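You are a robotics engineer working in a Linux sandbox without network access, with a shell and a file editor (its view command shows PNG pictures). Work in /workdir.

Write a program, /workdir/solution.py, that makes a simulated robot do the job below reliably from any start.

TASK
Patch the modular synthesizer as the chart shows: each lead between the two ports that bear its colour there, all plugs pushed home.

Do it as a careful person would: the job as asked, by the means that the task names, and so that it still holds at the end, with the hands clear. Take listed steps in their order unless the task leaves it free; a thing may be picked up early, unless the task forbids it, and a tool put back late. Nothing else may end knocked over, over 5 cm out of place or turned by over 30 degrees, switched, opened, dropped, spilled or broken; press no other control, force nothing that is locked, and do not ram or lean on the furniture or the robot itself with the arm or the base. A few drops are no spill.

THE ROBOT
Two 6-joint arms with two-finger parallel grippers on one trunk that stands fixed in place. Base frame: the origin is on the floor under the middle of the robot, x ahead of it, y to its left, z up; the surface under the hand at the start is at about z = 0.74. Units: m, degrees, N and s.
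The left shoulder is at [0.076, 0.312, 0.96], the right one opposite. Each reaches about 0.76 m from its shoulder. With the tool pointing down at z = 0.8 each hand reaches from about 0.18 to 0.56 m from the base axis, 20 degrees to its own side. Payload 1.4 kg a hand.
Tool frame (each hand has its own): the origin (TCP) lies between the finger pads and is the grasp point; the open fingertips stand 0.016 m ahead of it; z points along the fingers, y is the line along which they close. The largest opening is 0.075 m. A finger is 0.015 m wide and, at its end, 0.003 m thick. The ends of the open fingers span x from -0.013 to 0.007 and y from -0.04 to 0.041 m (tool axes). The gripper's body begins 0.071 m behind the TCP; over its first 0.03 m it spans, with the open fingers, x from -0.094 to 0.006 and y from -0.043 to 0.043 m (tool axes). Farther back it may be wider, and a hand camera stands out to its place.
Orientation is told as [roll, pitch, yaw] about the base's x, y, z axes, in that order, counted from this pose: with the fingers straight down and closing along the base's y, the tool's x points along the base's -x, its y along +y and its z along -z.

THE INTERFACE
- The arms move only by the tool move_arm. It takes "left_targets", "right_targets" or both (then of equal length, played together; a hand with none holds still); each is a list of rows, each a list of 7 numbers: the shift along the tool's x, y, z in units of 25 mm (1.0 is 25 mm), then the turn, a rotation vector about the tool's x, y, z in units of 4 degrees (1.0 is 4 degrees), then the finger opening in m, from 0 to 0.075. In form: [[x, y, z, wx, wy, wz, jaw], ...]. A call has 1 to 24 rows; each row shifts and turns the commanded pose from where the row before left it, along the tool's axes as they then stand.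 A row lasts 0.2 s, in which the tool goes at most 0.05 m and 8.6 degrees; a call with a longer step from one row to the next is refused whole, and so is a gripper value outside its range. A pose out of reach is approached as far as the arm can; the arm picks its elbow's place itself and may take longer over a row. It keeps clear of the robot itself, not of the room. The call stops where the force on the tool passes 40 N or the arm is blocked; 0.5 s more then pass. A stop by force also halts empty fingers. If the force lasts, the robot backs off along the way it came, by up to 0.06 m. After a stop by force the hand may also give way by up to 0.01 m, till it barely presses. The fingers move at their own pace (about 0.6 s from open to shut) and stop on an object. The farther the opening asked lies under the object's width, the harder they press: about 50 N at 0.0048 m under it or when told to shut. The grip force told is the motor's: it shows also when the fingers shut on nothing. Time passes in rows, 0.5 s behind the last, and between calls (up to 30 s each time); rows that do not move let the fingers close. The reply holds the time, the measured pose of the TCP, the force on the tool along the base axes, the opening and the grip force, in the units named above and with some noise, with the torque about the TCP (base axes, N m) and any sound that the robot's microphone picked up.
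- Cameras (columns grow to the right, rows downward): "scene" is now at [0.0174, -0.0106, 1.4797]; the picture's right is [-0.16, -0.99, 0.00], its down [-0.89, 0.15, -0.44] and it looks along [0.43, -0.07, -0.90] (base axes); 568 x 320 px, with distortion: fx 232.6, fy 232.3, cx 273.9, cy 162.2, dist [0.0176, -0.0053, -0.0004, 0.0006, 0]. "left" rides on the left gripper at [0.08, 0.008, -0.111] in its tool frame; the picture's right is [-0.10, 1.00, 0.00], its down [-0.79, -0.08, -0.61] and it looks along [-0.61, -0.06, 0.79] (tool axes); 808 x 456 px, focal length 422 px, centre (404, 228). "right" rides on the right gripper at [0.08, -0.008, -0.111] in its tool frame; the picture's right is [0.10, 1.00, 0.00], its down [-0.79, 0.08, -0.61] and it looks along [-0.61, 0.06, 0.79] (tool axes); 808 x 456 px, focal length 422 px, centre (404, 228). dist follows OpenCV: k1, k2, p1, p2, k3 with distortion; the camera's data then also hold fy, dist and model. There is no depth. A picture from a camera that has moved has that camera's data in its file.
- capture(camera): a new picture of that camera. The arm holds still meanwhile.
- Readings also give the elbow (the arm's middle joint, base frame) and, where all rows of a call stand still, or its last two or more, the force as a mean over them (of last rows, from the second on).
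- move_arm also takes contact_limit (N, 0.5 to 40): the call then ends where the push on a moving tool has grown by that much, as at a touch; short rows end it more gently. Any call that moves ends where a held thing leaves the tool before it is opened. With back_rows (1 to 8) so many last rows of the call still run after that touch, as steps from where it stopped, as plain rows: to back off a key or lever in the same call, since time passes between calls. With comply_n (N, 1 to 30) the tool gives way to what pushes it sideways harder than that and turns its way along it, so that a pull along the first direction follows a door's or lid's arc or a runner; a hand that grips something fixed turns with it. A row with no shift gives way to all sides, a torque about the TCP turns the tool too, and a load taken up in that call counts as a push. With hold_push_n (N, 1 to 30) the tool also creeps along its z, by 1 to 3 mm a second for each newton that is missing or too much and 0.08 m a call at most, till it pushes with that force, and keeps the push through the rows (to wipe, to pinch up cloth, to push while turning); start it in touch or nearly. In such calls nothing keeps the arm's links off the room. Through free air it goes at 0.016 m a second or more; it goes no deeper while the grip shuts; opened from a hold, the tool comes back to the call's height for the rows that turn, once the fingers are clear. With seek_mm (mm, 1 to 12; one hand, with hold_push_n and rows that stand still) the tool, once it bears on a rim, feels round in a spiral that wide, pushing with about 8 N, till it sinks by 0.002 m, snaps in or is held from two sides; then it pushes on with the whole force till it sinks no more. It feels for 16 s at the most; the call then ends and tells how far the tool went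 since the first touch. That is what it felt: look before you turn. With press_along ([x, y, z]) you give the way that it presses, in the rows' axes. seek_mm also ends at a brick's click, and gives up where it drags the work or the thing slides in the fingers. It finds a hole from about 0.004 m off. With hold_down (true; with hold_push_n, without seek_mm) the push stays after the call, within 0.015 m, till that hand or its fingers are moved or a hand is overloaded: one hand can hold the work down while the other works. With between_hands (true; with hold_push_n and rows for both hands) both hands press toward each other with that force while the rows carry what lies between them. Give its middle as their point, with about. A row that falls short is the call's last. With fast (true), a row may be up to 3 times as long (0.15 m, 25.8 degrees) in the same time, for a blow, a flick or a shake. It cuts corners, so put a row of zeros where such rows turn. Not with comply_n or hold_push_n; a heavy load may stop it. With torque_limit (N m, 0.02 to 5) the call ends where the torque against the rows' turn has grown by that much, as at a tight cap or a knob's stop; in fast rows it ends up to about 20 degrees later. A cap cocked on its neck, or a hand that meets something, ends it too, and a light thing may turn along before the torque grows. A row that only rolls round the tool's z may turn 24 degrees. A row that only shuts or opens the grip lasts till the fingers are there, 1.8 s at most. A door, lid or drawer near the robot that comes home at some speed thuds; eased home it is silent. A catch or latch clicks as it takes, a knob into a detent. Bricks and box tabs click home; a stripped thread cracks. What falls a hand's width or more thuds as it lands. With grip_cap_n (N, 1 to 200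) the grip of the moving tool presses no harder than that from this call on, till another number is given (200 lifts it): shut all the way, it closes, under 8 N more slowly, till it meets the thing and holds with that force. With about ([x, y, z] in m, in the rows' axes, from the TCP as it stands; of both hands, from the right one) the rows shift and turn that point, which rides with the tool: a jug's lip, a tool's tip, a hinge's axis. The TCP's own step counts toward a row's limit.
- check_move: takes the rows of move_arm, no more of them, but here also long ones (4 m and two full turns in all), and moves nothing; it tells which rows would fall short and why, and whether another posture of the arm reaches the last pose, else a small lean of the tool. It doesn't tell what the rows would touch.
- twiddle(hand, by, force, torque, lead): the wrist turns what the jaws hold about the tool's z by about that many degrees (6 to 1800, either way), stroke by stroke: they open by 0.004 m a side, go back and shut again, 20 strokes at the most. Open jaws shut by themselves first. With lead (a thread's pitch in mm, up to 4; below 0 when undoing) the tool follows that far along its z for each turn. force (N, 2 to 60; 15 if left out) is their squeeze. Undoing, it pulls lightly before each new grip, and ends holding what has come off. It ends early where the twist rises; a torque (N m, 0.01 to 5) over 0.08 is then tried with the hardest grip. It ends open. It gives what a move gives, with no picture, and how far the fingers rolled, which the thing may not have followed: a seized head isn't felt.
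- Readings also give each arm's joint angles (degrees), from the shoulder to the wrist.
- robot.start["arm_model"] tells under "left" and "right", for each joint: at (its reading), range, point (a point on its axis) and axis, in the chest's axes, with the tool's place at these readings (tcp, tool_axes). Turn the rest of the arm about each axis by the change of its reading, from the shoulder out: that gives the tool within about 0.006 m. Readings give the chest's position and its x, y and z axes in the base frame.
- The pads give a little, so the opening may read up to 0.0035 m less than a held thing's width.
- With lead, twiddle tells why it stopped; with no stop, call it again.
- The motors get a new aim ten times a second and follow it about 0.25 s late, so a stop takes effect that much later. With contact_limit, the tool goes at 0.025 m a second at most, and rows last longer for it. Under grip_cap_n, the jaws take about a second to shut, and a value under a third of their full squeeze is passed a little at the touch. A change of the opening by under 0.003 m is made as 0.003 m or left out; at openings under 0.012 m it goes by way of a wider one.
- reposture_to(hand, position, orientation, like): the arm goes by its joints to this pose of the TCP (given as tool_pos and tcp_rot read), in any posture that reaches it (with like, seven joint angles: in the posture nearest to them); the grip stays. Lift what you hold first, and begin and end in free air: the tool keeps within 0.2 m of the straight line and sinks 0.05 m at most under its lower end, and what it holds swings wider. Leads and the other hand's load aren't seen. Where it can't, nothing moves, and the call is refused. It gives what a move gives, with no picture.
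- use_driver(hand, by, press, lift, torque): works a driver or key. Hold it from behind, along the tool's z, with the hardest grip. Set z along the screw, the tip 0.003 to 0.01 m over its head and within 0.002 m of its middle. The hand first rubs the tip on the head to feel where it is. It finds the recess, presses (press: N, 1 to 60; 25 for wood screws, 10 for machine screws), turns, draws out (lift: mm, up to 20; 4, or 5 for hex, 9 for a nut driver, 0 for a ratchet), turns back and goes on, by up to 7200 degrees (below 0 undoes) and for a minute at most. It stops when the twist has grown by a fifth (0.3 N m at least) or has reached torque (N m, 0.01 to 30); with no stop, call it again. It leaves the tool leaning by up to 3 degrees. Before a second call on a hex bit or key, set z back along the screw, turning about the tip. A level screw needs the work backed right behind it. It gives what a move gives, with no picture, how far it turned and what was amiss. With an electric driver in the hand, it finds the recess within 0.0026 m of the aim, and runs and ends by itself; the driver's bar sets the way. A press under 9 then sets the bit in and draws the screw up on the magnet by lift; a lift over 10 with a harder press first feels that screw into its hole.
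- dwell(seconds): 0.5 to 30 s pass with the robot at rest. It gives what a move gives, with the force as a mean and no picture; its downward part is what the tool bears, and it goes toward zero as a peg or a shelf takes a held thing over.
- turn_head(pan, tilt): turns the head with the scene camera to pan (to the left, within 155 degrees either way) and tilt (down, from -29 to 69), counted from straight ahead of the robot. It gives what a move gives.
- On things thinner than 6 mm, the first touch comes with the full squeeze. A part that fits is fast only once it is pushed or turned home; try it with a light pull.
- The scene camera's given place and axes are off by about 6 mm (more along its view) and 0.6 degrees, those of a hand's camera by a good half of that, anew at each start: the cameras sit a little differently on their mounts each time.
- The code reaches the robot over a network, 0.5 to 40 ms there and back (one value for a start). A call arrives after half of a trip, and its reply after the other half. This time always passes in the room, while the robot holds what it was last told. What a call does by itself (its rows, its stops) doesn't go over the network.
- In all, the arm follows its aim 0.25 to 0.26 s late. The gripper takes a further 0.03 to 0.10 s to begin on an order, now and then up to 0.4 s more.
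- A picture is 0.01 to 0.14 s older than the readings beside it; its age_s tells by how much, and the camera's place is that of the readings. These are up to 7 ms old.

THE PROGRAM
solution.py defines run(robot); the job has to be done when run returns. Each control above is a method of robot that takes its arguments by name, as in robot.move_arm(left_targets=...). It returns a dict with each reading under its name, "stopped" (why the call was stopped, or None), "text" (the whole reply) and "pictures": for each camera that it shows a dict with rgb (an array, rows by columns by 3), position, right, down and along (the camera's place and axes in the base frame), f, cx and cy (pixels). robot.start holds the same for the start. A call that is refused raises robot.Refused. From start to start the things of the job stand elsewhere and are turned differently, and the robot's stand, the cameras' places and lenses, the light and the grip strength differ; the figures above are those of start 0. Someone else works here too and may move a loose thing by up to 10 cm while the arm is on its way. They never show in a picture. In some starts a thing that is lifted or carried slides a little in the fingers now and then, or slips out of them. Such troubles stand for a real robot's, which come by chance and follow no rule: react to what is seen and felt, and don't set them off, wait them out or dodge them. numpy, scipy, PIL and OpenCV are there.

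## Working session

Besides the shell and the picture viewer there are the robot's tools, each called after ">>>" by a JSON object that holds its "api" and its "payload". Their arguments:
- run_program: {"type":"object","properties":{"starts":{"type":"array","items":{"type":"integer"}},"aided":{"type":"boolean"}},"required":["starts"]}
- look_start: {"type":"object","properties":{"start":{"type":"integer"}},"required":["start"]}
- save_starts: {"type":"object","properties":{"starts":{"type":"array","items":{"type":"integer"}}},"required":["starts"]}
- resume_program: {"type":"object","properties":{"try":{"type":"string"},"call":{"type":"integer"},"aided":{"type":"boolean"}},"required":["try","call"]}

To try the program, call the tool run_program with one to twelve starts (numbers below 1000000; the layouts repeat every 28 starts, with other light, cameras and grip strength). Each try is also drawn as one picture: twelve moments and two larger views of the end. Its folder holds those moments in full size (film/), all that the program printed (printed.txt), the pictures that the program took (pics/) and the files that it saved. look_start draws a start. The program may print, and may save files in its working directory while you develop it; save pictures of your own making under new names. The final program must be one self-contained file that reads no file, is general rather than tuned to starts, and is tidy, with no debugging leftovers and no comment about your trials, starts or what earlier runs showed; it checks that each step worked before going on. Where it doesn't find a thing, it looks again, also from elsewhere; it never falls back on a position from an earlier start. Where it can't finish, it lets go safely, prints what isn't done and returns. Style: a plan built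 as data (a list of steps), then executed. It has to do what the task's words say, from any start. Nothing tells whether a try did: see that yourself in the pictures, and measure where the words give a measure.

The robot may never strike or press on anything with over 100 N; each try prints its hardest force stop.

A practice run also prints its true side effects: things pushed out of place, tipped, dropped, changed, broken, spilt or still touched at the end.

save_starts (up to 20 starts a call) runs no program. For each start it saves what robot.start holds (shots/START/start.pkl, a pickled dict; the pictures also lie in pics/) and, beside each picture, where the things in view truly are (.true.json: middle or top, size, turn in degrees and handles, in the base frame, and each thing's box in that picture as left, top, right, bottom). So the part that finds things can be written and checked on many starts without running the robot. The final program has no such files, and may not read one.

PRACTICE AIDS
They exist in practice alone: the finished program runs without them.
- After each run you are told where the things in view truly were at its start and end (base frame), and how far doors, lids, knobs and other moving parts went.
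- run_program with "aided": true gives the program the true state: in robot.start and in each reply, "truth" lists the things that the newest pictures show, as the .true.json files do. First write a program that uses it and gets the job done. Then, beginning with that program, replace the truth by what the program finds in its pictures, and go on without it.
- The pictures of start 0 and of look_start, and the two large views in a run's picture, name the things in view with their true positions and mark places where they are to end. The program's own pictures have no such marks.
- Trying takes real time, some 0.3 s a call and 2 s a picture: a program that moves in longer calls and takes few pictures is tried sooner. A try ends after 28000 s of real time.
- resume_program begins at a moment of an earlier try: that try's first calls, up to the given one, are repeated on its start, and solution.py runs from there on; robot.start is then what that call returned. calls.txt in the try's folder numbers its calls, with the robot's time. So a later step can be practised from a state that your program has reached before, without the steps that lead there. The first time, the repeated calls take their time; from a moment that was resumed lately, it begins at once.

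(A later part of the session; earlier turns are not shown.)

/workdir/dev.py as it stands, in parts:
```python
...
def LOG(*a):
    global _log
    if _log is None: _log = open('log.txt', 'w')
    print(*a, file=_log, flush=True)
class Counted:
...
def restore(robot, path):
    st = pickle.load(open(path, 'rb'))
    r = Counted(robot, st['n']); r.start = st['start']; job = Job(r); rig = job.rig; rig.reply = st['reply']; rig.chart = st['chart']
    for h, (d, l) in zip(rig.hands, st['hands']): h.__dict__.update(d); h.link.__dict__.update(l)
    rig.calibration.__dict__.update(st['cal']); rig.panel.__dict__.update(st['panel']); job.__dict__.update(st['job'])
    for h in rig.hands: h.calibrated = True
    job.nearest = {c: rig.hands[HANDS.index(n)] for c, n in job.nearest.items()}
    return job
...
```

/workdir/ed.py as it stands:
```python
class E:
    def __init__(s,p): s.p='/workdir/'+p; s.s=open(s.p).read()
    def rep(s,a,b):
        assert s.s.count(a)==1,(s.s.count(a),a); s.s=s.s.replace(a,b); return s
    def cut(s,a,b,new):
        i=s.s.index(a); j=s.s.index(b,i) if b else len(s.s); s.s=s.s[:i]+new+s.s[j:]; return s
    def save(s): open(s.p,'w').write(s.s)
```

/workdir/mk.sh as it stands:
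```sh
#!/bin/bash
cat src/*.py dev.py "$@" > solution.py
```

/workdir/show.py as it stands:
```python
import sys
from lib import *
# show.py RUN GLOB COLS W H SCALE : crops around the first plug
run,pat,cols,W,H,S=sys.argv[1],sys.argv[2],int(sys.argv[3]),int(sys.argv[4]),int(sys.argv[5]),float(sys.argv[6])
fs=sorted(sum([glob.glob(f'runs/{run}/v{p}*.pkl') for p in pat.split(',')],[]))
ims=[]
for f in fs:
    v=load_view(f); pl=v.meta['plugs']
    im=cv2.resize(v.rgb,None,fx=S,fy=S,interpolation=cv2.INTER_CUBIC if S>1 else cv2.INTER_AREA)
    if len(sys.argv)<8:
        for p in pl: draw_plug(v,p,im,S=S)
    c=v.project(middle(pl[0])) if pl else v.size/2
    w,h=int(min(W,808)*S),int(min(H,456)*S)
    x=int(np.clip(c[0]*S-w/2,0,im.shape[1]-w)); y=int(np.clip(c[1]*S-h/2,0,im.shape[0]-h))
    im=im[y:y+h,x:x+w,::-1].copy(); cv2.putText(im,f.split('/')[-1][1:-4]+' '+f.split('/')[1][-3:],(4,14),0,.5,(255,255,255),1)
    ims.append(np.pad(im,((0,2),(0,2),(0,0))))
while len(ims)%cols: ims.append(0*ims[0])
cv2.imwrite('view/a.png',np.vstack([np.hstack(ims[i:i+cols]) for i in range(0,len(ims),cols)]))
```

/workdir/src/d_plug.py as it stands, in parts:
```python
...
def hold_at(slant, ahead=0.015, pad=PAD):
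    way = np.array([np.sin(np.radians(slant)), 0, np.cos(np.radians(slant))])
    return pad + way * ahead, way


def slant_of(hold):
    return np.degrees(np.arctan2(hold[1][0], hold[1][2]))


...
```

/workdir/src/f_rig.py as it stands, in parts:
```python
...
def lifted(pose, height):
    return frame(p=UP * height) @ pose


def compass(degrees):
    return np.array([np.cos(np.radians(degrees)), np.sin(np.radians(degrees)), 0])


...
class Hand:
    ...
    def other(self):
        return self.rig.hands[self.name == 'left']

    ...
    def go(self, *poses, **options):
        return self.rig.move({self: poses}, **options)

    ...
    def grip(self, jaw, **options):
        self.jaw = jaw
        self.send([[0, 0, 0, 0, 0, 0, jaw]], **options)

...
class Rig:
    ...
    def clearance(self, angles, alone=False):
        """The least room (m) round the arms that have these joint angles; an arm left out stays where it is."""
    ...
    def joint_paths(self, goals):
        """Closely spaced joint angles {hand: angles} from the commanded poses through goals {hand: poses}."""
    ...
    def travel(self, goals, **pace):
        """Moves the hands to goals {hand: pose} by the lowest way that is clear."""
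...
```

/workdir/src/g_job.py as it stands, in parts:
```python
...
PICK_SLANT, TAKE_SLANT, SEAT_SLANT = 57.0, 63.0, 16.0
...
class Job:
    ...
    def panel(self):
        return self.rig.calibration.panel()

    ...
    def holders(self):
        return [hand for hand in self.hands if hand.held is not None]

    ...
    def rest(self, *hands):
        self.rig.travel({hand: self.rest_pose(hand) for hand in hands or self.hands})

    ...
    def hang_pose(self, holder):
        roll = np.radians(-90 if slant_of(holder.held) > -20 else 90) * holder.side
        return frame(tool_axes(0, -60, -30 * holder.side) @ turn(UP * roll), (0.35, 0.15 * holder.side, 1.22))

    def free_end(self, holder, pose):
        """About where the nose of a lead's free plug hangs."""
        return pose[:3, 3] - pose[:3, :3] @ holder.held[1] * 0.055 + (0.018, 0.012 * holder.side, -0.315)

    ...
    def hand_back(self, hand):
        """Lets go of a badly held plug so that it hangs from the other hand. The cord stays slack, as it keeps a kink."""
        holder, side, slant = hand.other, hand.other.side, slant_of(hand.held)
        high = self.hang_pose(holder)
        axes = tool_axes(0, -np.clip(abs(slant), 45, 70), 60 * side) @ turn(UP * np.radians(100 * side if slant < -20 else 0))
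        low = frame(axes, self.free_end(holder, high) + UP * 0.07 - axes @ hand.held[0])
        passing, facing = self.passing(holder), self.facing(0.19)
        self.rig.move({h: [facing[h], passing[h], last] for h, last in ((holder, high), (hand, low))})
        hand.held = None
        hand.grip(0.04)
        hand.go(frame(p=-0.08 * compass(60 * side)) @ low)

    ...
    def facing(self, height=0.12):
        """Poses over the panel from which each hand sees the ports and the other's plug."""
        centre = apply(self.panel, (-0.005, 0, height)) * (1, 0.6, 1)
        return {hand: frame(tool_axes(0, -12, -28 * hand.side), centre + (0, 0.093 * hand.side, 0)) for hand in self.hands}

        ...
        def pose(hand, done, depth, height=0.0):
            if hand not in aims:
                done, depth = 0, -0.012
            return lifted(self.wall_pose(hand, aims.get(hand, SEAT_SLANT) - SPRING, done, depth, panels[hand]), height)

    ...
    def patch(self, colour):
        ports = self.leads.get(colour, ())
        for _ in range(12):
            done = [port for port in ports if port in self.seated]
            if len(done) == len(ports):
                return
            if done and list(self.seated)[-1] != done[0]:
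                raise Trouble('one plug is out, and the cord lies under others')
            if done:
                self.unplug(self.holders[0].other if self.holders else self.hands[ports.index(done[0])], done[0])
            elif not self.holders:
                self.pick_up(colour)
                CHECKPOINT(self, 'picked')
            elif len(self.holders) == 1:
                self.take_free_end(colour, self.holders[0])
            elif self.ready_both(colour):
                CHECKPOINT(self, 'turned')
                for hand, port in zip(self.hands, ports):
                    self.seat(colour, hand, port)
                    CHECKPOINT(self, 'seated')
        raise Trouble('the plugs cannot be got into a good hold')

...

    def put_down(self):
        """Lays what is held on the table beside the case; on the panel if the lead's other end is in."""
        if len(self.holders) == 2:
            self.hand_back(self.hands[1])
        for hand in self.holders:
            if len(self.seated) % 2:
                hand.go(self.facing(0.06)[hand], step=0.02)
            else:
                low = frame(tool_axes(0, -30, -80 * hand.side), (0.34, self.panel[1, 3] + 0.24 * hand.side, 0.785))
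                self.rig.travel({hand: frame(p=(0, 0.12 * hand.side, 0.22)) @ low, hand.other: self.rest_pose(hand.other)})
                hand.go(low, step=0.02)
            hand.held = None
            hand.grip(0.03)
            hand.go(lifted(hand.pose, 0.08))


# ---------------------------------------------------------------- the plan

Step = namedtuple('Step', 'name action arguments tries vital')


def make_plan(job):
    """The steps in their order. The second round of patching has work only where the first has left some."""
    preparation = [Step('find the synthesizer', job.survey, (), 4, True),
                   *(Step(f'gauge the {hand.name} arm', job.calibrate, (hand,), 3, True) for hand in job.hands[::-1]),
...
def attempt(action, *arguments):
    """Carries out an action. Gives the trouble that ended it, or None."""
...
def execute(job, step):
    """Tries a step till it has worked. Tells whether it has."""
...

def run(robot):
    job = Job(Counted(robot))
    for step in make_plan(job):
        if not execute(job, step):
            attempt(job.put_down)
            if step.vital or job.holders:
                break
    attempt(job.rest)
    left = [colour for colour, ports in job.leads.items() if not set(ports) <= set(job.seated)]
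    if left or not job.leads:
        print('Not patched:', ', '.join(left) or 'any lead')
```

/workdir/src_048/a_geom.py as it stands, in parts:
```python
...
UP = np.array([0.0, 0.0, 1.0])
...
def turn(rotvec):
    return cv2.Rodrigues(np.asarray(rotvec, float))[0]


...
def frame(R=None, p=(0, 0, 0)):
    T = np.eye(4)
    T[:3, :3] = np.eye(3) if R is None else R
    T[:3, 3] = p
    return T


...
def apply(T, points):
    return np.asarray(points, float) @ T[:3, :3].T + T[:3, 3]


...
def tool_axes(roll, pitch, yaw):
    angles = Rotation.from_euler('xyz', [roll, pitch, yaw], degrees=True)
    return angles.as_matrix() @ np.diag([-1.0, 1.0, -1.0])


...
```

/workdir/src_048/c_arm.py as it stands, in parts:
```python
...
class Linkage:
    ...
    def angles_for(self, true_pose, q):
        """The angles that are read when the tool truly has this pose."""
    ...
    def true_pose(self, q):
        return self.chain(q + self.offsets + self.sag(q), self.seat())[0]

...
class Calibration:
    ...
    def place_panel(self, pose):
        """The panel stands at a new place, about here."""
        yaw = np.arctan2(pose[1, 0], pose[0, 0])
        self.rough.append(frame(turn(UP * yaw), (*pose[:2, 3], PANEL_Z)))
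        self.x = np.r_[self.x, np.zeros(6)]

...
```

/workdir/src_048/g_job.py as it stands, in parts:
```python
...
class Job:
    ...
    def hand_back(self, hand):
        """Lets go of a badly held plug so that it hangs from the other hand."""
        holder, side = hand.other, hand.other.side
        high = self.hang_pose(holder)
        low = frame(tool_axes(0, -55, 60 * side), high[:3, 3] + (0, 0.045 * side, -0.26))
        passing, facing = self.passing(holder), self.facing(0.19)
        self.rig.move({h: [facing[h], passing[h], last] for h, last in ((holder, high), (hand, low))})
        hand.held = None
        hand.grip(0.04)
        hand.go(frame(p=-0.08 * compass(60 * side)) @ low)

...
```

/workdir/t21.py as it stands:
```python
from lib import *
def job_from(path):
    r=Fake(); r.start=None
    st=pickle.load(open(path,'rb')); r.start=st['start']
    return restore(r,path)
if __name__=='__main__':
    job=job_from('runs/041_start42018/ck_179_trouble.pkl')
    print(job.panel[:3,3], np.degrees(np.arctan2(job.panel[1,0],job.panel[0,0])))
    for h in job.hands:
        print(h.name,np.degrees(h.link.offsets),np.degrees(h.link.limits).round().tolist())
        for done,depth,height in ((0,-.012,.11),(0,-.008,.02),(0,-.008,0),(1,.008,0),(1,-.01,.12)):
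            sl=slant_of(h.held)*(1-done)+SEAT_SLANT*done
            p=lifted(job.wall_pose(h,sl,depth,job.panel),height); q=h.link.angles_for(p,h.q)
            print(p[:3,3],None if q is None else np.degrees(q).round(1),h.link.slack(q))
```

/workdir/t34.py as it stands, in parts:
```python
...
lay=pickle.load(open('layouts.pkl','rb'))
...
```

>>> {"api": "resume_program", "payload": {"try": "048_start500013", "call": 507}}

```text
start 500013: the program ran to its end; ended at 706 s after 71 calls; force stops 0; side effects: none; picture: runs/050_start500013/film.png
truly, at the start (base frame, m): red patch lead middle [0.315, 0.355, 0.751]; red plug middle [0.296, 0.258, 0.754], turned 31.0 degrees; red plug middle [0.334, 0.258, 0.754], turned 90.0 degrees; orange patch lead middle [0.387, 0.355, 0.751]; orange plug middle [0.368, 0.258, 0.754], turned 38.0 degrees; orange plug middle [0.406, 0.258, 0.754], turned 161.0 degrees; yellow patch lead middle [0.333, -0.365, 0.751]; yellow plug middle [0.322, -0.268, 0.754], turned 87.0 degrees; yellow plug middle [0.36, -0.271, 0.754], turned 139.0 degrees; green patch lead middle [0.403, -0.371, 0.751]; green plug middle [0.392, -0.273, 0.754], turned 160.0 degrees; green plug middle [0.43, -0.276, 0.754], turned 17.0 degrees; blue patch lead middle [0.243, 0.355, 0.751]; blue plug middle [0.224, 0.258, 0.754], turned 38.0 degrees; blue plug middle [0.262, 0.258, 0.754], turned 50.0 degrees; purple patch lead middle [0.194, -0.355, 0.751]
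truly, at the end (base frame, m): red patch lead middle [0.34, 0.126, 0.814]; red plug middle [0.318, 0.074, 0.799], turned 128.0 degrees; red plug middle [0.275, 0.131, 0.799], turned 119.0 degrees; orange patch lead middle [0.317, 0.076, 0.816]; orange plug middle [0.311, 0.135, 0.799], turned 129.0 degrees; orange plug middle [0.285, 0.04, 0.799], turned 124.0 degrees; yellow patch lead middle [0.352, 0.039, 0.826]; yellow plug middle [0.282, 0.07, 0.799], turned 35.0 degrees; yellow plug middle [0.324, 0.014, 0.799], turned 44.0 degrees; green patch lead middle [0.302, 0.021, 0.826]; green plug middle [0.331, -0.047, 0.799], turned 32.0 degrees; green plug middle [0.279, 0.101, 0.799], turned 56.0 degrees; blue patch lead middle [0.366, -0.049, 0.838]; blue plug middle [0.299, -0.081, 0.799], turned 144.0 degrees; blue plug middle [0.328, -0.017, 0.799], turned 135.0 degrees; purple patch lead middle [0.316, -0.054, 0.825]
```

```bash
cd /workdir && grep -v "arrived\|settle\|travel" runs/050_start500013/log.txt | cut -c1-160 | grep -v "^#" | head -50; python3 show.py 050_start500013 '*hang*' 3 808 456 0.6
```

```text
   panel left 20 [1.1 0.2]
   panel right 22 [0.1 0.2]
     fit 2 (0.003, 0.003, 9) [0.63 0.72]
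   hold left True [12.1  0.  16.7] 65.6 [16.6 -2.4] tilt 53.4 
     fit 2 (0.003, 0.003, 9) [0.46 0.67]
     fit 2 (0.007, 0.004, 22) [0.44 0.68]
   hold right True [-10.4   0.4  20.9] -57.2 [10.2 -4. ] tilt 69.4 
   hanging 0.62 [34.9 20.2 -4. ] [ 0.19  0.45 -0.87] [-32.8 -19.7 117. ] 
   hanging 0.53 [ -6.4 -36.   -2.4] [ 0.21  0.25 -0.95] [-2.1 -8.1 12.9] 
   hanging 0.58 [10.8  2.8  0.1] [ 0.18  0.24 -0.95] [-3.2 -5.2 11.1] 
   hanging 0.59 [12.7  8.   1.6] [ 0.17  0.23 -0.96] [-6.7 -3.7 12.1] 
   hanging 0.62 [  0.9 -13.1   1.7] [-0.06 -0.22 -0.97] [ 0.6 -4.5 -3.9] 
   hanging 0.62 [0.3 0.4 0. ] [-0.05 -0.2  -0.98] [ 0.5 -4.6 -3.9] 
   caught 0.44 36.6 [16.7  2.3]
CHECKPOINT taken 537
   panel left 23 [0.3 0.2]
   panel right 28 [1.1 0.2]
     fit 2 (0.003, 0.003, 9) [0.6  0.74]
   hold left True [12.1 -0.2 16.6] 65.4 [16.6 -2.5] tilt 53.2 
     fit 2 (0.003, 0.003, 9) [0.7  0.78]
   hold right True [ 4.   0.2 25.5] 25.8 [15.6 -1.3] tilt 13.8 
CHECKPOINT wall 543
   short [11.6] [13]
   short [8.9] [13]
   short [0.9] [13]
   panel left 24 [0.3 0.3]
   panel right 29 [0.4 0.1]
     fit 2 (0.003, 0.003, 9) [0.52 0.82]
   hold left True [ 1.5 -0.1 24.9] 18.6 [14.  -1.1] tilt 6.6 
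     fit 2 (0.003, 0.003, 9) [0.68 0.77]
   hold right True [ 3.8  0.1 25.5] 25.5 [15.6 -1.2] tilt 14.0 
CHECKPOINT turned 552
CHECKPOINT over 553
   panel left 16 [0.6 0.2]
   panel right 24 [0.3 0.3]
     fit 2 (0.002, 0.0012, 4) [0.37 0.61]
     fit 2 (0.007, 0.004, 22) [0.38 0.61]
   hold left True [ 1.6  0.  24.7] 19.3 [13.9 -1.1] tilt 0.5 
   tip - port [ 0.3  3.  14.2] [-0.01  0.   -1.  ] heading -35 ahead 0.04
   nose 7.1 [ 1.3  0.7 -6.7]
   nose -2.3 True
CHECKPOINT seated 566
CHECKPOINT over 567
   panel left not found
   panel right 18 [0.6 0.3]
     fit 2 (0.002, 0.0012, 4) [0.65 0.58]
   hold right True [ 4.   0.1 25. ] 25.4 [15.2 -1.6] tilt 0.2 
   tip - port [-4.1 -2.9  9.2] [-0. -0. -1.] heading 35 ahead 0.02
   nose 5.7 [ 0.3 -1.2 -8.1]
   nose -1.6 True
```

View /workdir/view/a.png

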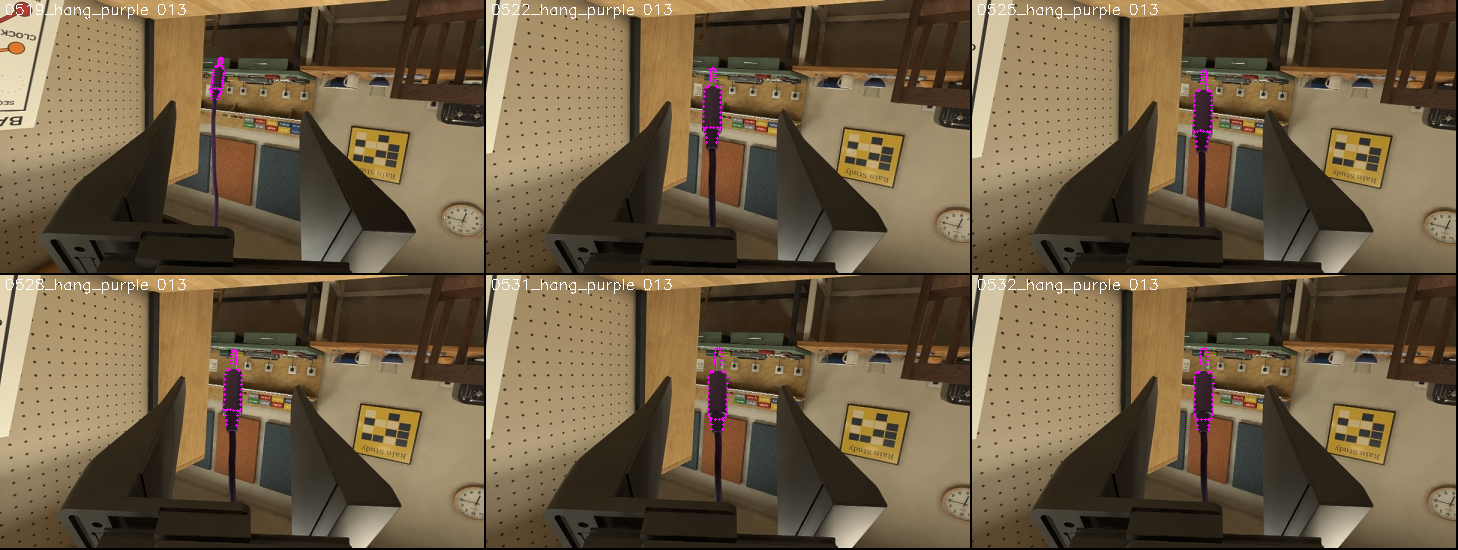

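```bash
cd /workdir && cat > e1.py <<'E'
from ed import E
g=E('src/g_job.py')
g.rep('''        ports = self.leads.get(colour, ())
        for _ in range(12):''','''        ports = self.leads.get(colour, ())
        if self.setbacks == 4 and len(self.holders) == 1 and not set(ports) & set(self.seated):
            self.put_down()
        for _ in range(12):''')
g.cut('''    def put_down(self):''','''

# ---------------------------------------------------------------- the plan''','''    def put_down(self):
        """Lays what is held on the table beside the case; on the panel if the lead's other end is in."""
        if len(self.holders) == 2:
            self.hand_back(self.hands[1 - self.setbacks % 2])
        for hand in self.holders:
            self.rest(hand.other)
            if len(self.seated) % 2:
                low = self.facing(0.06)[hand]
            else:
                low = frame(tool_axes(0, -30, 60 * hand.side), (0.36, self.panel[1, 3] + 0.26 * hand.side, 0.775))
                self.rig.travel({hand: frame(p=(0, 0.12 * hand.side, 0.30)) @ low}, step=0.025, ease=True)
            hand.go(low, step=0.02, contact_limit=15)
            hand.held = None
            hand.grip(0.03)
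            hand.go(lifted(hand.pose, 0.08))

    def finish(self):
        """Opens the hands and takes them clear of the work."""
        for hand in self.holders:
            hand.held = None
            hand.grip(0.03)
        for hands in ([self.hands], [self.hands[:1], self.hands[1:]], [self.hands[1:], self.hands[:1]])[self.setbacks]:
            self.rest(*hands)
''')
g.cut('''def run(robot):''',None,'''def run(robot):
    job = Job(Counted(robot))
    for step in make_plan(job):
        if not execute(job, step) and (step.vital or not execute(job, Step('put the lead down', job.put_down, (), 3, True))):
            break
    execute(job, Step('take the hands clear', job.finish, (), 3, True))
    left = [colour for colour, ports in job.leads.items() if not set(ports) <= set(job.seated)]
    if left or not job.leads:
        print('Not patched:', ', '.join(left) or 'any lead')
''')
g.save()
E
python3 e1.py; cat > x2.py <<'E'

def run(robot):
    job = restore(robot, '/workdir/runs/048_start500013/ck_160_turned.pkl'); rig = job.rig; L, R = job.hands
    job.hand_back(L)
    LOG(attempt(job.take_free_end, 'orange', R))
    LOG(attempt(job.ready_both, 'orange'))
    execute(job, Step('put the lead down', job.put_down, (), 3, True))
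    execute(job, Step('patch', job.patch, ('orange',), 7, True))
    execute(job, Step('take the hands clear', job.finish, (), 3, True))
E
./mk.sh x2.py
```

```text
(no output)
```

>>> {"api": "resume_program", "payload": {"try": "048_start500013", "call": 160}}

```text
start 500013: the program crashed; ended at 205 s after 1 calls; force stops 0; side effects: orange patch a is still touched; orange patch b is still touched; orange patch is still touched; picture: runs/051_start500013/film.png
truly, at the start (base frame, m): red patch lead middle [0.315, 0.355, 0.751]; red plug middle [0.296, 0.258, 0.754], turned 31.0 degrees; red plug middle [0.334, 0.258, 0.754], turned 90.0 degrees; orange patch lead middle [0.387, 0.355, 0.751]; orange plug middle [0.368, 0.258, 0.754], turned 38.0 degrees; orange plug middle [0.406, 0.258, 0.754], turned 161.0 degrees; yellow patch lead middle [0.333, -0.365, 0.751]; yellow plug middle [0.322, -0.268, 0.754], turned 87.0 degrees; yellow plug middle [0.36, -0.271, 0.754], turned 139.0 degrees; green patch lead middle [0.403, -0.371, 0.751]; green plug middle [0.392, -0.273, 0.754], turned 160.0 degrees; green plug middle [0.43, -0.276, 0.754], turned 17.0 degrees; blue patch lead middle [0.243, 0.355, 0.751]; blue plug middle [0.224, 0.258, 0.754], turned 38.0 degrees; blue plug middle [0.262, 0.258, 0.754], turned 50.0 degrees; purple patch lead middle [0.194, -0.355, 0.751]
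truly, at the end (base frame, m): red patch lead middle [0.333, 0.127, 0.869]; red plug middle [0.318, 0.075, 0.799], turned 129.0 degrees; red plug middle [0.275, 0.131, 0.799], turned 117.0 degrees; orange patch lead middle [0.363, -0.215, 1.12]; orange plug middle [0.346, -0.198, 0.994], turned 123.0 degrees; orange plug middle [0.376, -0.169, 1.18], turned 5.0 degrees; yellow patch lead middle [0.333, -0.365, 0.751]; yellow plug middle [0.322, -0.268, 0.754], turned 87.0 degrees; yellow plug middle [0.36, -0.271, 0.754], turned 139.0 degrees; green patch lead middle [0.403, -0.371, 0.751]; green plug middle [0.392, -0.273, 0.754], turned 160.0 degrees; green plug middle [0.43, -0.276, 0.754], turned 17.0 degrees; purple patch lead middle [0.194, -0.355, 0.751]; purple plug middle [0.22, -0.26, 0.754], turned 139.0 degrees; white patch lead middle [0.264, -0.361, 0.751]; white plug middle [0.252, -0.262, 0.754], turned 160.0 degrees
Traceback (most recent call last):
  File "solution.py", line 1928, in run
    job.hand_back(L)
    ~~~~~~~~~~~~~^^^
  File "solution.py", line 1460, in hand_back
    self.rig.move({h: [facing[h], passing[h], last] for h, last in ((holder, high), (hand, low))})
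    ~~~~~~~~~~~~~^^^^^^^^^^^^^^^^^^^^^^^^^^^^^^^^^^^^^^^^^^^^^^^^^^^^^^^^^^^^^^^^^^^^^^^^^^^^^^^^^
  File "solution.py", line 1141, in move
    raise Trouble('a move was stopped or fell short')
<run_path>.Trouble: a move was stopped or fell short
```

```bash
cd /workdir && cat > brief.sh <<'E'
#!/bin/bash
grep -v "arrived\|settle\|travel\|^   panel\|     fit" $1/log.txt | cut -c1-${2:-130} | grep -v "^#"
E
chmod +x brief.sh; ./brief.sh runs/051_start500013; python3 show.py 051_start500013 '*hang*,*loose*' 5 808 456 0.4
```

```text
Traceback (most recent call last):
  File "/workdir/show.py", line 18, in <module>
    cv2.imwrite('view/a.png',np.vstack([np.hstack(ims[i:i+cols]) for i in range(0,len(ims),cols)]))
                             ~~~~~~~~~^^^^^^^^^^^^^^^^^^^^^^^^^^^^^^^^^^^^^^^^^^^^^^^^^^^^^^^^^^^^
ValueError: need at least one array to concatenate
```

View /workdir/view/a.png

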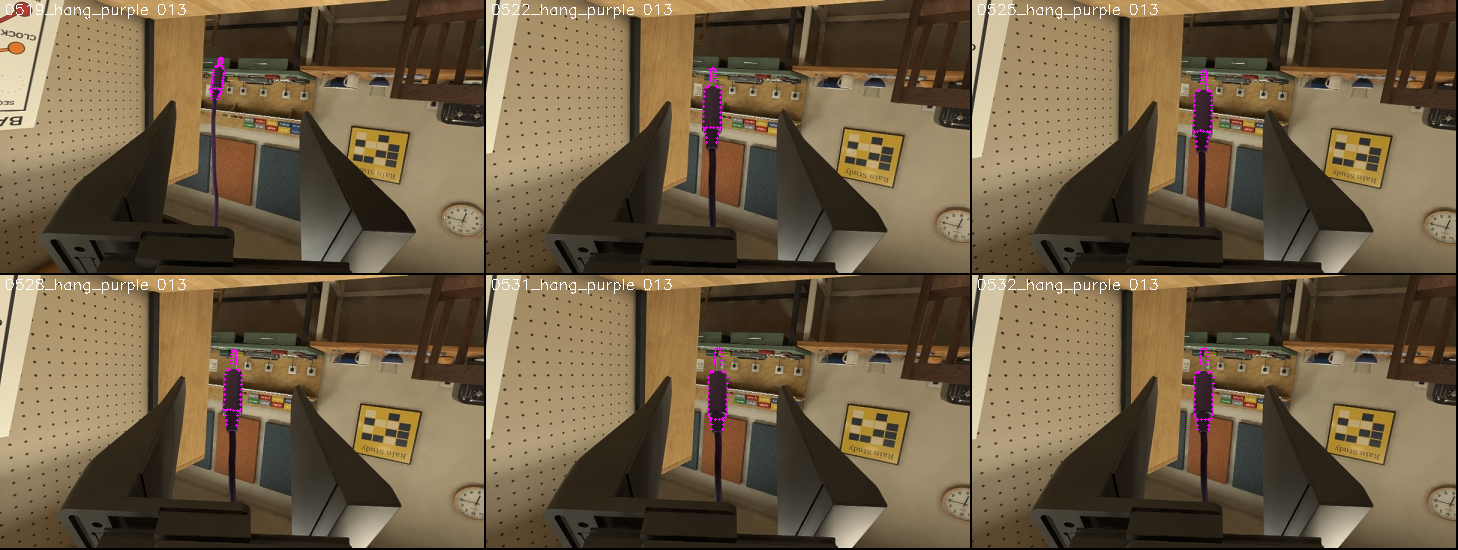

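```bash
cd /workdir && cut -c1-400 runs/051_start500013/log.txt; cat > t47.py <<'E'
from t34 import *
rig.calibration.place_panel(lay[17][0]); rig.chart=lay[17][1]
holder=R; hand=L; side=holder.side
for hs in (63,25,8):
  holder.held=hold_at(hs)
  for slant in (63,25,8,-57):
    hand.held=hold_at(slant); out=[]
    for up,back,lo in ((.07,0,45),(.07,0,60),(.05,0,60),(.05,0.03,60),(.03,0.05,60),(.04,0.04,70)):
        high = job.hang_pose(holder)
        axes = tool_axes(0, -np.clip(abs(slant), lo, 70), 60 * side) @ turn(UP * np.radians(100 * side if slant < -20 else 0))
        low = frame(axes, job.free_end(holder, high) + UP * up - back*compass(60*side) - axes @ hand.held[0])
        passing, facing = job.passing(holder), job.facing(0.19)
        paths=rig.joint_paths({h: [facing[h], passing[h], last] for h, last in ((holder, high), (hand, low))})
        rooms=[rig.clearance(dict(zip(paths,qs))) for qs in list(zip(*paths.values()))[12:]]
        d=[np.linalg.norm(apply(holder.link.true_pose(a),holder.held[0]-holder.held[1]*.04)-apply(hand.link.true_pose(b),hand.held[0]-hand.held[1]*.04)) for a,b in list(zip(*paths.values()))[12:]]
        out.append('%d/%d d%d'%(min(rooms)*1000,rooms[-1]*1000,max(d)*1000))
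    print(hs,slant,out)
E
python3 t47.py
```

```text
#161 move_arm t=204.9  L 17 [0.3359, -0.1877, 1.01] F[2.9, -3.9, 0.6] w0.0096/58.3 R 17 [0.3669, -0.1713, 1.1859] F[0.1, -1.2, -0.6] w0.0096/58.1  ['right hand out of reach, approached as far as the arm can: row 16 (row 16: the arm would meet the other arm; short by 0.008 m and 2.0 degrees)']
   arrived [[38.0, 9.5], [17.5, 1.9]]
63 63 ['3/4 d224', '3/4 d224', '3/19 d224', '3/40 d224', '3/68 d232', '3/80 d224']
63 25 ['-45/-45 d237', '2/2 d237', '3/17 d237', '3/38 d237', '3/66 d241', '3/79 d237']
63 8 ['-42/-42 d244', '3/6 d244', '3/21 d244', '3/42 d244', '3/70 d251', '3/75 d245']
63 -57 ['3/45 d266', '3/55 d266', '3/71 d266', '3/89 d266', '3/105 d266', '3/105 d266']
25 63 ['3/19 d224', '3/19 d224', '3/30 d224', '3/47 d224', '3/69 d227', '3/77 d224']
25 25 ['-35/-35 d236', '3/17 d236', '3/28 d236', '3/45 d236', '3/66 d238', '3/78 d236']
25 8 ['-31/-31 d243', '3/21 d243', '3/32 d243', '3/48 d243', '3/70 d247', '3/78 d243']
25 -57 ['3/50 d265', '3/60 d265', '3/74 d265', '3/93 d265', '3/96 d265', '3/96 d265']
8 63 ['3/25 d221', '3/25 d221', '3/42 d221', '3/47 d221', '3/70 d227', '3/75 d221']
8 25 ['-22/-22 d233', '3/22 d233', '3/39 d233', '3/44 d233', '3/67 d238', '3/74 d233']
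8 8 ['-18/-18 d240', '3/25 d240', '3/42 d240', '3/47 d240', '3/71 d248', '3/74 d243']
8 -57 ['3/61 d262', '3/70 d262', '3/83 d262', '3/93 d262', '3/88 d262', '3/85 d262']
```

```bash
cd /workdir && cat > e1.py <<'E'
from ed import E
g=E('src/g_job.py')
g.cut('''        holder, side, slant = hand.other''','''        passing, facing = self.passing(holder), self''','''        holder, side = hand.other, hand.other.side
        high, heading = self.hang_pose(holder), compass(60 * side)
        axes = tool_axes(0, -TAKE_SLANT, 60 * side) @ turn(UP * np.radians(100 * side if slant_of(hand.held) < -20 else 0))
        low = frame(axes, self.free_end(holder, high) + 0.06 * UP - 0.025 * heading - axes @ hand.held[0])
''')
g.rep("hand.go(frame(p=-0.08 * compass(60 * side)) @ low)","hand.go(frame(p=-0.08 * heading) @ low)")
g.save()
E
python3 e1.py; ./mk.sh x2.py
```

```text
(no output)
```

>>> {"api": "resume_program", "payload": {"try": "048_start500013", "call": 160}}

```text
start 500013: the program ran to its end; ended at 505 s after 233 calls; force stops 0; side effects: none; picture: runs/052_start500013/film.png
truly, at the start (base frame, m): red patch lead middle [0.315, 0.355, 0.751]; red plug middle [0.296, 0.258, 0.754], turned 31.0 degrees; red plug middle [0.334, 0.258, 0.754], turned 90.0 degrees; orange patch lead middle [0.387, 0.355, 0.751]; orange plug middle [0.368, 0.258, 0.754], turned 38.0 degrees; orange plug middle [0.406, 0.258, 0.754], turned 161.0 degrees; yellow patch lead middle [0.333, -0.365, 0.751]; yellow plug middle [0.322, -0.268, 0.754], turned 87.0 degrees; yellow plug middle [0.36, -0.271, 0.754], turned 139.0 degrees; green patch lead middle [0.403, -0.371, 0.751]; green plug middle [0.392, -0.273, 0.754], turned 160.0 degrees; green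 plug middle [0.43, -0.276, 0.754], turned 17.0 degrees; blue patch lead middle [0.243, 0.355, 0.751]; blue plug middle [0.224, 0.258, 0.754], turned 38.0 degrees; blue plug middle [0.262, 0.258, 0.754], turned 50.0 degrees; purple patch lead middle [0.194, -0.355, 0.751]
truly, at the end (base frame, m): red patch lead middle [0.34, 0.128, 0.819]; red plug middle [0.318, 0.074, 0.799], turned 129.0 degrees; red plug middle [0.275, 0.131, 0.799], turned 117.0 degrees; orange patch lead middle [0.342, 0.073, 0.835]; orange plug middle [0.285, 0.04, 0.799], turned 43.0 degrees; orange plug middle [0.311, 0.135, 0.799], turned 100.0 degrees; yellow patch lead middle [0.327, -0.363, 0.751]; yellow plug middle [0.307, -0.268, 0.755], turned 21.0 degrees; yellow plug middle [0.323, -0.267, 0.755], turned 147.0 degrees; green patch lead middle [0.414, -0.371, 0.751]; green plug middle [0.401, -0.273, 0.754], turned 176.0 degrees; green plug middle [0.43, -0.275, 0.755], turned 169.0 degrees; blue patch lead middle [0.243, 0.355, 0.751]; blue plug middle [0.224, 0.258, 0.754], turned 43.0 degrees; blue plug middle [0.262, 0.258, 0.754], turned 59.0 degrees; purple patch lead middle [0.194, -0.355, 0.751]
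```

```bash
cd /workdir && ./brief.sh runs/052_start500013; python3 show.py 052_start500013 '*hang*,*loose*' 5 808 456 0.4
```

```text
   hanging 0.27 [38.7 31.  22.8] [ 0.23  0.37 -0.9 ] [-39.2  44.6  75.7] 
   hanging 0.6 [38.4 38.7 24.8] [ 0.48  0.33 -0.81] [-36.1  45.6  67.4] 
   hanging 0.56 [ 5.2 -3.  -0.5] [ 0.42  0.4  -0.82] [-17.7   5.5  43.9] 
   hanging 0.59 [-0.2 -3.9 -0.2] [ 0.44  0.36 -0.82] [3.5 0.7 3.3] 
   caught 0.54 75.4 [20.4  0.2]
   hanging 0.59 [ 1.2 -0.4 -0.3] [ 0.46  0.37 -0.81] [-0.8  0.8  0.8] 
   caught 0.57 76.5 [21.6 -0.5]
   hanging 0.58 [ 0.9 -2.4 -0.1] [ 0.43  0.39 -0.81] [-0.5  0.4  2.6] 
   caught 0.53 58.5 [24.8 -3. ]
   hanging 0.58 [-1.4  4.3 -0.7] [ 0.4   0.39 -0.83] [ 2.2  0.8 -3.4] 
   caught 0.58 72.9 [18.9  0.1]
CHECKPOINT taken 205
None
   hold left True [13.9 -0.2 17.3] 76.5 [18.7  1. ] tilt 63.7 
   hold right True [ 2.1  0.1 26. ] 25.0 [15.3  0.4] tilt 12.9 
None
======= put the lead down
CHECKPOINT done 218
======= orange
   plug white 0.44 [0.4183 0.225  0.7527] [-0.06 -1.   -0.02] 
   plug white 0.42 [0.3048 0.4319 0.7525] [-0.59  0.81  0.  ] 
   search: no pose in reach is clear
   plug purple 0.65 [ 0.2198 -0.256   0.7538] [ 0.04  1.   -0.03] 
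   plug purple 0.62 [ 0.1822 -0.2535  0.7551] [ 0.04  1.   -0.03] 
   plug yellow 0.75 [ 0.3224 -0.2629  0.7538] [ 0.06  1.   -0.02] 
   plug yellow 0.49 [ 0.3602 -0.2655  0.7539] [ 0.06  1.   -0.01] 
   plug green 0.6 [ 0.3931 -0.2679  0.7525] [0.04 1.   0.01] 
   plug green 0.59 [ 0.4314 -0.27    0.7525] [ 0.04  1.   -0.  ] 
   plug white 0.79 [ 0.2902 -0.2605  0.7535] [ 0.06  1.   -0.02] 
   plug white 0.78 [ 0.2522 -0.2579  0.7537] [ 0.07  1.   -0.01] 
   plug white 0.42 [ 0.4322 -0.4274  0.7523] [-0.16 -0.98 -0.07] 
   plug orange 0.53 [ 0.3685 -0.2557  0.7518] [ 0.88 -0.47 -0.09] 
   plug orange 0.5 [ 0.407  -0.4122  0.7524] [ 0.43 -0.9   0.01] 
   plug orange 0.65 [ 0.4097 -0.4163  0.7527] [ 0.43 -0.9  -0.04] 
   plug orange 0.43 [ 0.3826 -0.2718  0.7513] [-0.75  0.66  0.03] 
   plug orange 0.65 [ 0.4077 -0.4169  0.753 ] [ 0.39 -0.92  0.03] 
CHECKPOINT picked 236
TROUBLE a pose is out of reach
CHECKPOINT trouble 237
TROUBLE a pose is out of reach
CHECKPOINT trouble 241
TROUBLE a pose is out of reach
CHECKPOINT trouble 245
TROUBLE a pose is out of reach
CHECKPOINT trouble 249
   plug yellow 0.75 [ 0.3221 -0.2628  0.7532] [ 0.06  1.   -0.02] 
   plug yellow 0.74 [ 0.359  -0.2626  0.7523] [ 0.07  1.   -0.01] 
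   plug orange 0.64 [ 0.383  -0.2735  0.7533] [ 0.49 -0.87  0.05] 
   plug orange 0.62 [ 0.3679 -0.2864  0.7526] [-0.06 -1.    0.06] 
   plug orange 0.7 [ 0.3671 -0.2887  0.7529] [-0.06 -1.    0.04] 
   plug orange 0.63 [ 0.3819 -0.2761  0.7535] [ 0.5  -0.86 -0.01] 
   plug orange 0.41 [ 0.3773 -0.2448  0.751 ] [-0.94 -0.34 -0.01] 
   plug orange 0.69 [ 0.367  -0.2899  0.7537] [-0.06 -1.    0.  ] 
   plug orange 0.43 [ 0.3766 -0.2687  0.7519] [-0.59  0.81  0.02] 
CHECKPOINT picked 272
   hanging 0.21 [ 4.8  8.7 18.8] [ 0.06 -0.24 -0.97] [-37.1  13.3  77.4] 
   hanging 0.62 [ 1.9 16.6 19.4] [ 0.35  0.65 -0.68] [-33.3   6.3  76.7] 
   hanging 0.62 [ 3.2 -2.2  0.1] [ 0.41  0.64 -0.65] [-19.8   0.8  44.1] 
   hanging 0.6 [ 2.2 -1.  -1. ] [ 0.53  0.53 -0.66] [0.4 2.5 4. ] 
   caught 0.54 53.9 [26.5 -8.2]
   hanging 0.65 [-10.2   7.5 -16. ] [ 0.27  0.37 -0.89] [15.   1.8 -4.9] 
   hanging 0.67 [ 0.6 -6.4  2.4] [ 0.24  0.38 -0.89] [-8.9 -2.1  4.7] 
   hanging 0.71 [-1.2  1.8 -1.8] [ 0.28  0.36 -0.89] [ 3.8  1.8 -0.5] 
   caught 0.55 65.7 [17.8 -2.7]
CHECKPOINT taken 304
   hold left True [15.2 -0.2 14.6] 67.6 [18.8 -4.9] tilt 55.3 
   hold right True [ 9.   0.4 21.7] 66.8 [15.8  3.8] tilt 54.0 
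CHECKPOINT wall 310
   short [11.9  8.9] [16. 13.]
TROUBLE a plug has slipped out
CHECKPOINT trouble 313
   hanging 0.22 [ -0.9  -9.1 -50.2] [-0.03 -0.11 -0.99] [ 26.7  -0.4 104.9] 
   hanging 0.5 [30.8 -7.5 54.6] [ 0.79  0.12 -0.6 ] [-64.1 -21.7  63.3] 
   hanging 0.57 [ 24.1 -23.2  51.7] [ 0.54 -0.45 -0.71] [-58.6 -20.6  55.8] 
   hanging 0.56 [ 4.1 12.4 -1.6] [ 0.65 -0.34 -0.68] [-20.9   0.8  50.8] 
   hanging 0.62 [-3.7 -5.1  0.1] [ 0.71 -0.24 -0.66] [ 4.9  3.3 -2.8] 
   hanging 0.63 [ 0.1  0.1 -0.2] [ 0.72 -0.2  -0.67] [ 5.2  3.2 -3. ] 
TROUBLE the fingers did not close on the plug
CHECKPOINT trouble 333
   hanging 0.64 [ 17.9 -29.5  35.1] [ 0.24 -0.34 -0.91] [-46.6 -28.   61.9] 
   hanging 0.67 [ 1.4 -0.7 -1.8] [ 0.37 -0.22 -0.9 ] [-10.7  -0.8  42. ] 
   hanging 0.68 [-3.3  0.7  0.7] [ 0.29 -0.36 -0.89] [3.5 1.9 5.6] 
   caught 0.5 48.6 [18.7 -0. ]
CHECKPOINT taken 351
   hold left True [ 9.1 -0.2 22.2] 41.3 [16.4 -3.1] tilt 29.1 
   hold right True [10.7  0.3 22.9] 44.2 [18.1 -2.9] tilt 31.2 
CHECKPOINT wall 357
   short [ 5.9 11.1] [16. 13.]
   short [3.3 8.9] [16. 13.]
   short [-0.5  6.1] [16. 13.]
   short [-0.9 -0.1] [16. 13.]
   hold left True [ 2.5 -0.1 26.1] 21.2 [15.5 -1. ] tilt 9.4 
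   hold right True [ 3.4  0.2 26.8] 18.4 [16.4 -2.4] tilt 5.8 
CHECKPOINT turned 367
CHECKPOINT over 368
   hold left True [ 2.2 -0.3 26.7] 21.7 [16.  -0.3] tilt 0.6 
   tip - port [ 0.5 -0.2  9.9] [-0.    0.01 -1.  ] heading -35 ahead 0.04
   nose 8.2 [ 0.6  0.1 -5.6]
   nose -1.5 True
CHECKPOINT seated 379
CHECKPOINT over 380
   hold right True [ 3.5  0.1 26.7] 18.5 [16.3 -2.5] tilt 0.5 
   tip - port [ 3.8  1.6 14.1] [-0.    0.01 -1.  ] heading 35 ahead 0.02
   nose 5.1 [-1.1  0.8 -8.7]
   nose -2.8 True
CHECKPOINT seated 392
CHECKPOINT done 392
======= take the hands clear
CHECKPOINT done 393
```

View /workdir/view/a.png

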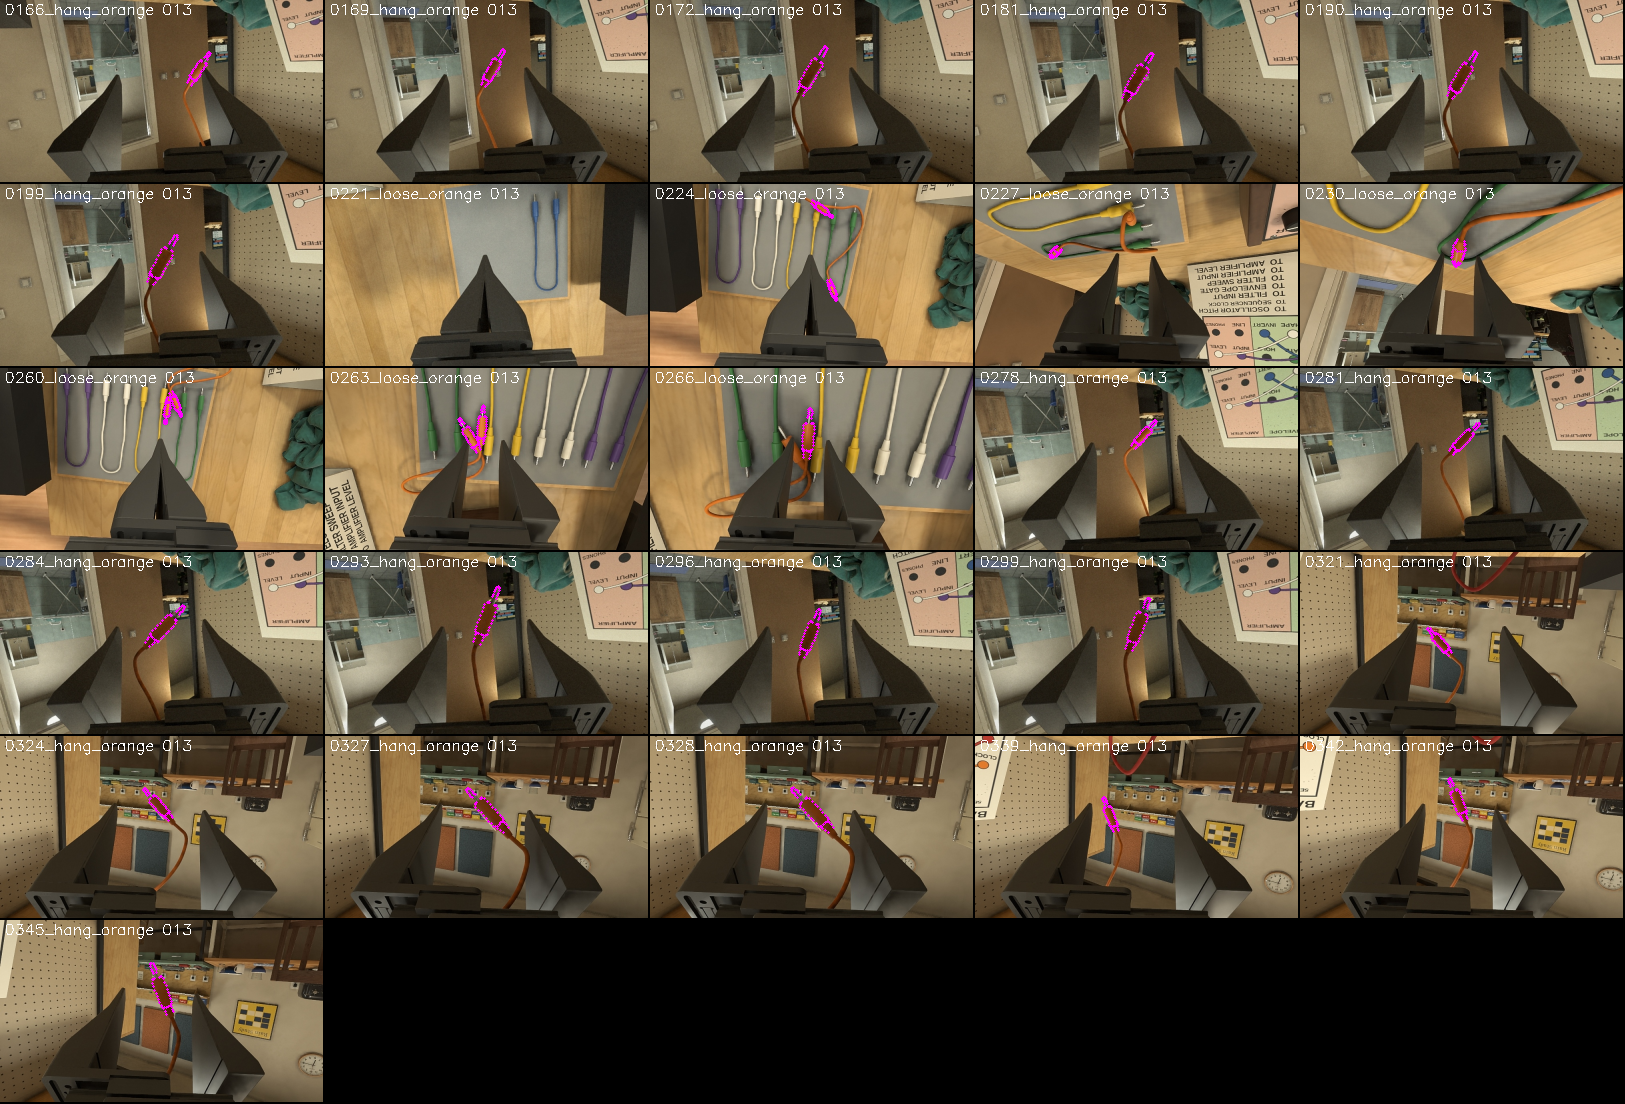

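```bash
cd /workdir && grep "^#23[3-9]\|^#31[0-4]\|^#35[7-9]\|^#36[0-3]" runs/052_start500013/log.txt | cut -c1-330; python3 show.py 052_start500013 '030[6-9]_before*' 2 260 200 2.5; cat > t48.py <<'E'
from t21 import *
job=job_from('runs/052_start500013/ck_236_picked.pkl'); h=job.holders[0]; print(h.name,slant_of(h.held),h.pose[:3,3],np.degrees(h.q))
high=job.hang_pose(h); here=h.pose[:3,3]
for s in (.2,.5,.8,1):
    p=frame(high[:3,:3],(*(here[:2]*(1-s)+high[:2,3]*s),max(here[2],1.13))); q=h.link.angles_for(p,h.q); print(s,None if q is None else np.degrees(q))
q=h.link.angles_for(high,h.q); print(None if q is None else np.degrees(q))
E
python3 t48.py
```

```text
#233 move_arm t=301.2  R 1 [0.4001, -0.4092, 0.7688] F[0.1, -0.2, -0.2] w0.0281/0.0  
#234 move_arm t=302.5 {'contact_limit': 6} R 13 [0.4009, -0.4089, 0.7675] F[0.0, 0.5, 2.6] w0.0281/0.7 stopped in row 4 (right hand): the force on the tool changed by as much as was asked; the commanded pose now l 
#235 move_arm t=303.4 {'grip_cap_n': 200} R 1 [0.3993, -0.4103, 0.7677] F[-1.8, 0.0, 2.9] w0.0096/57.9  
#236 move_arm t=304.9  R 5 [0.3995, -0.4108, 0.9366] F[0.0, 0.1, -1.6] w0.0096/58.0  
#237 move_arm t=305.7  L 1 [0.2787, 0.3958, 1.0002] F[0.4, 0.2, -0.1] w0.0/44.6  
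#238 move_arm t=306.9 {'grip_cap_n': 200} L 1 [0.2787, 0.3958, 1.0002] F[1.2, 0.4, -0.1] w0.022/0.1  
#239 move_arm t=307.6 {'grip_cap_n': 200} R 1 [0.3997, -0.4108, 0.9369] F[-0.8, 0.8, -1.3] w0.0096/57.7  
#310 move_arm t=402.0  L 8 [0.4206, 0.0975, 0.8067] F[-0.2, -0.3, 0.7] w0.0096/57.9 R 8 [0.4327, -0.0775, 0.8089] F[-0.8, 0.0, 1.4] w0.0096/58.4  
#311 move_arm t=403.2 {'grip_cap_n': 3} L 1 [0.4201, 0.0973, 0.8054] F[-2.6, 0.4, -0.2] w0.0104/6.5 R 1 [0.4317, -0.0775, 0.8081] F[0.7, 0.3, 0.8] w0.0104/7.7  
#312 move_arm t=406.7 {'contact_limit': 25} L 12 [0.4007, 0.0943, 0.8167] F[2.5, 2.0, 1.4] w0.0107/4.8 R 12 [0.4164, -0.0796, 0.8198] F[1.1, 1.4, 0.3] w0.0107/5.2  
#313 move_arm t=408.4  L 1 [0.4011, 0.0938, 0.8166] F[0.7, -0.4, -0.1] w0.0107/4.3 R 1 [0.4032, -0.0841, 0.8199] F[0.4, -0.2, -0.4] w0.0/34.1 stopped in row 1 (right hand): the held thing left the tool; the commanded pose is now the measured one 
#314 move_arm t=409.6 {'grip_cap_n': 200} L 1 [0.3997, 0.0945, 0.8164] F[2.3, -0.8, 0.0] w0.0096/58.0  
#357 move_arm t=461.2  L 8 [0.4039, 0.0926, 0.8135] F[-1.0, 1.6, 0.6] w0.0096/58.0 R 8 [0.4327, -0.0733, 0.8144] F[-2.6, -2.7, 1.6] w0.0096/57.6  
#358 move_arm t=462.4 {'grip_cap_n': 3} L 1 [0.4046, 0.0934, 0.8133] F[0.7, 0.0, 1.4] w0.0104/7.3 R 1 [0.4328, -0.0739, 0.8131] F[0.8, 0.6, -0.8] w0.0104/7.4  
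#359 move_arm t=465.3 {'contact_limit': 25} L 9 [0.3947, 0.093, 0.8152] F[-0.4, 1.2, 0.0] w0.0107/6.3 R 9 [0.4218, -0.0757, 0.8172] F[2.8, 1.6, 0.4] w0.0107/5.8  
#360 move_arm t=466.0  L 1 [0.3921, 0.0927, 0.8132] F[6.0, -0.8, -1.0] w0.0107/6.6 R 1 [0.4196, -0.0762, 0.8156] F[4.2, 2.4, -0.7] w0.0107/6.1  
#361 move_arm t=466.7  L 1 [0.3882, 0.0926, 0.8135] F[3.8, 0.1, 0.1] w0.0107/7.1 R 1 [0.4169, -0.0765, 0.8163] F[5.5, 2.2, 0.2] w0.0107/6.6  
#362 move_arm t=467.4  L 1 [0.3878, 0.0927, 0.8135] F[5.0, -1.1, -0.1] w0.0107/6.2 R 1 [0.4108, -0.0782, 0.816] F[1.7, 0.1, -0.6] w0.0107/6.2  
#363 move_arm t=468.2 {'grip_cap_n': 200} L 1 [0.3877, 0.0928, 0.8137] F[4.7, -1.7, -1.3] w0.0099/58.2 R 1 [0.4105, -0.0784, 0.8166] F[0.8, -1.1, 0.0] w0.0096/58.1  
right -57.00000000000001 [ 0.401 -0.407  0.937] [-10.221   8.156 107.449  45.638 118.254  50.569]
0.2 [ -25.443  -23.803  112.569   47.72    45.411 -127.708]
0.5 [  -4.095  -33.835  119.797   39.832   61.769 -110.227]
0.8 [ 22.317 -35.522 121.627  34.941  84.074 -95.117]
1 [ 38.203 -31.736 120.103  32.68   97.772 -86.98 ]
[ 38.032 -23.653  93.942  50.766  97.625 -87.068]
```

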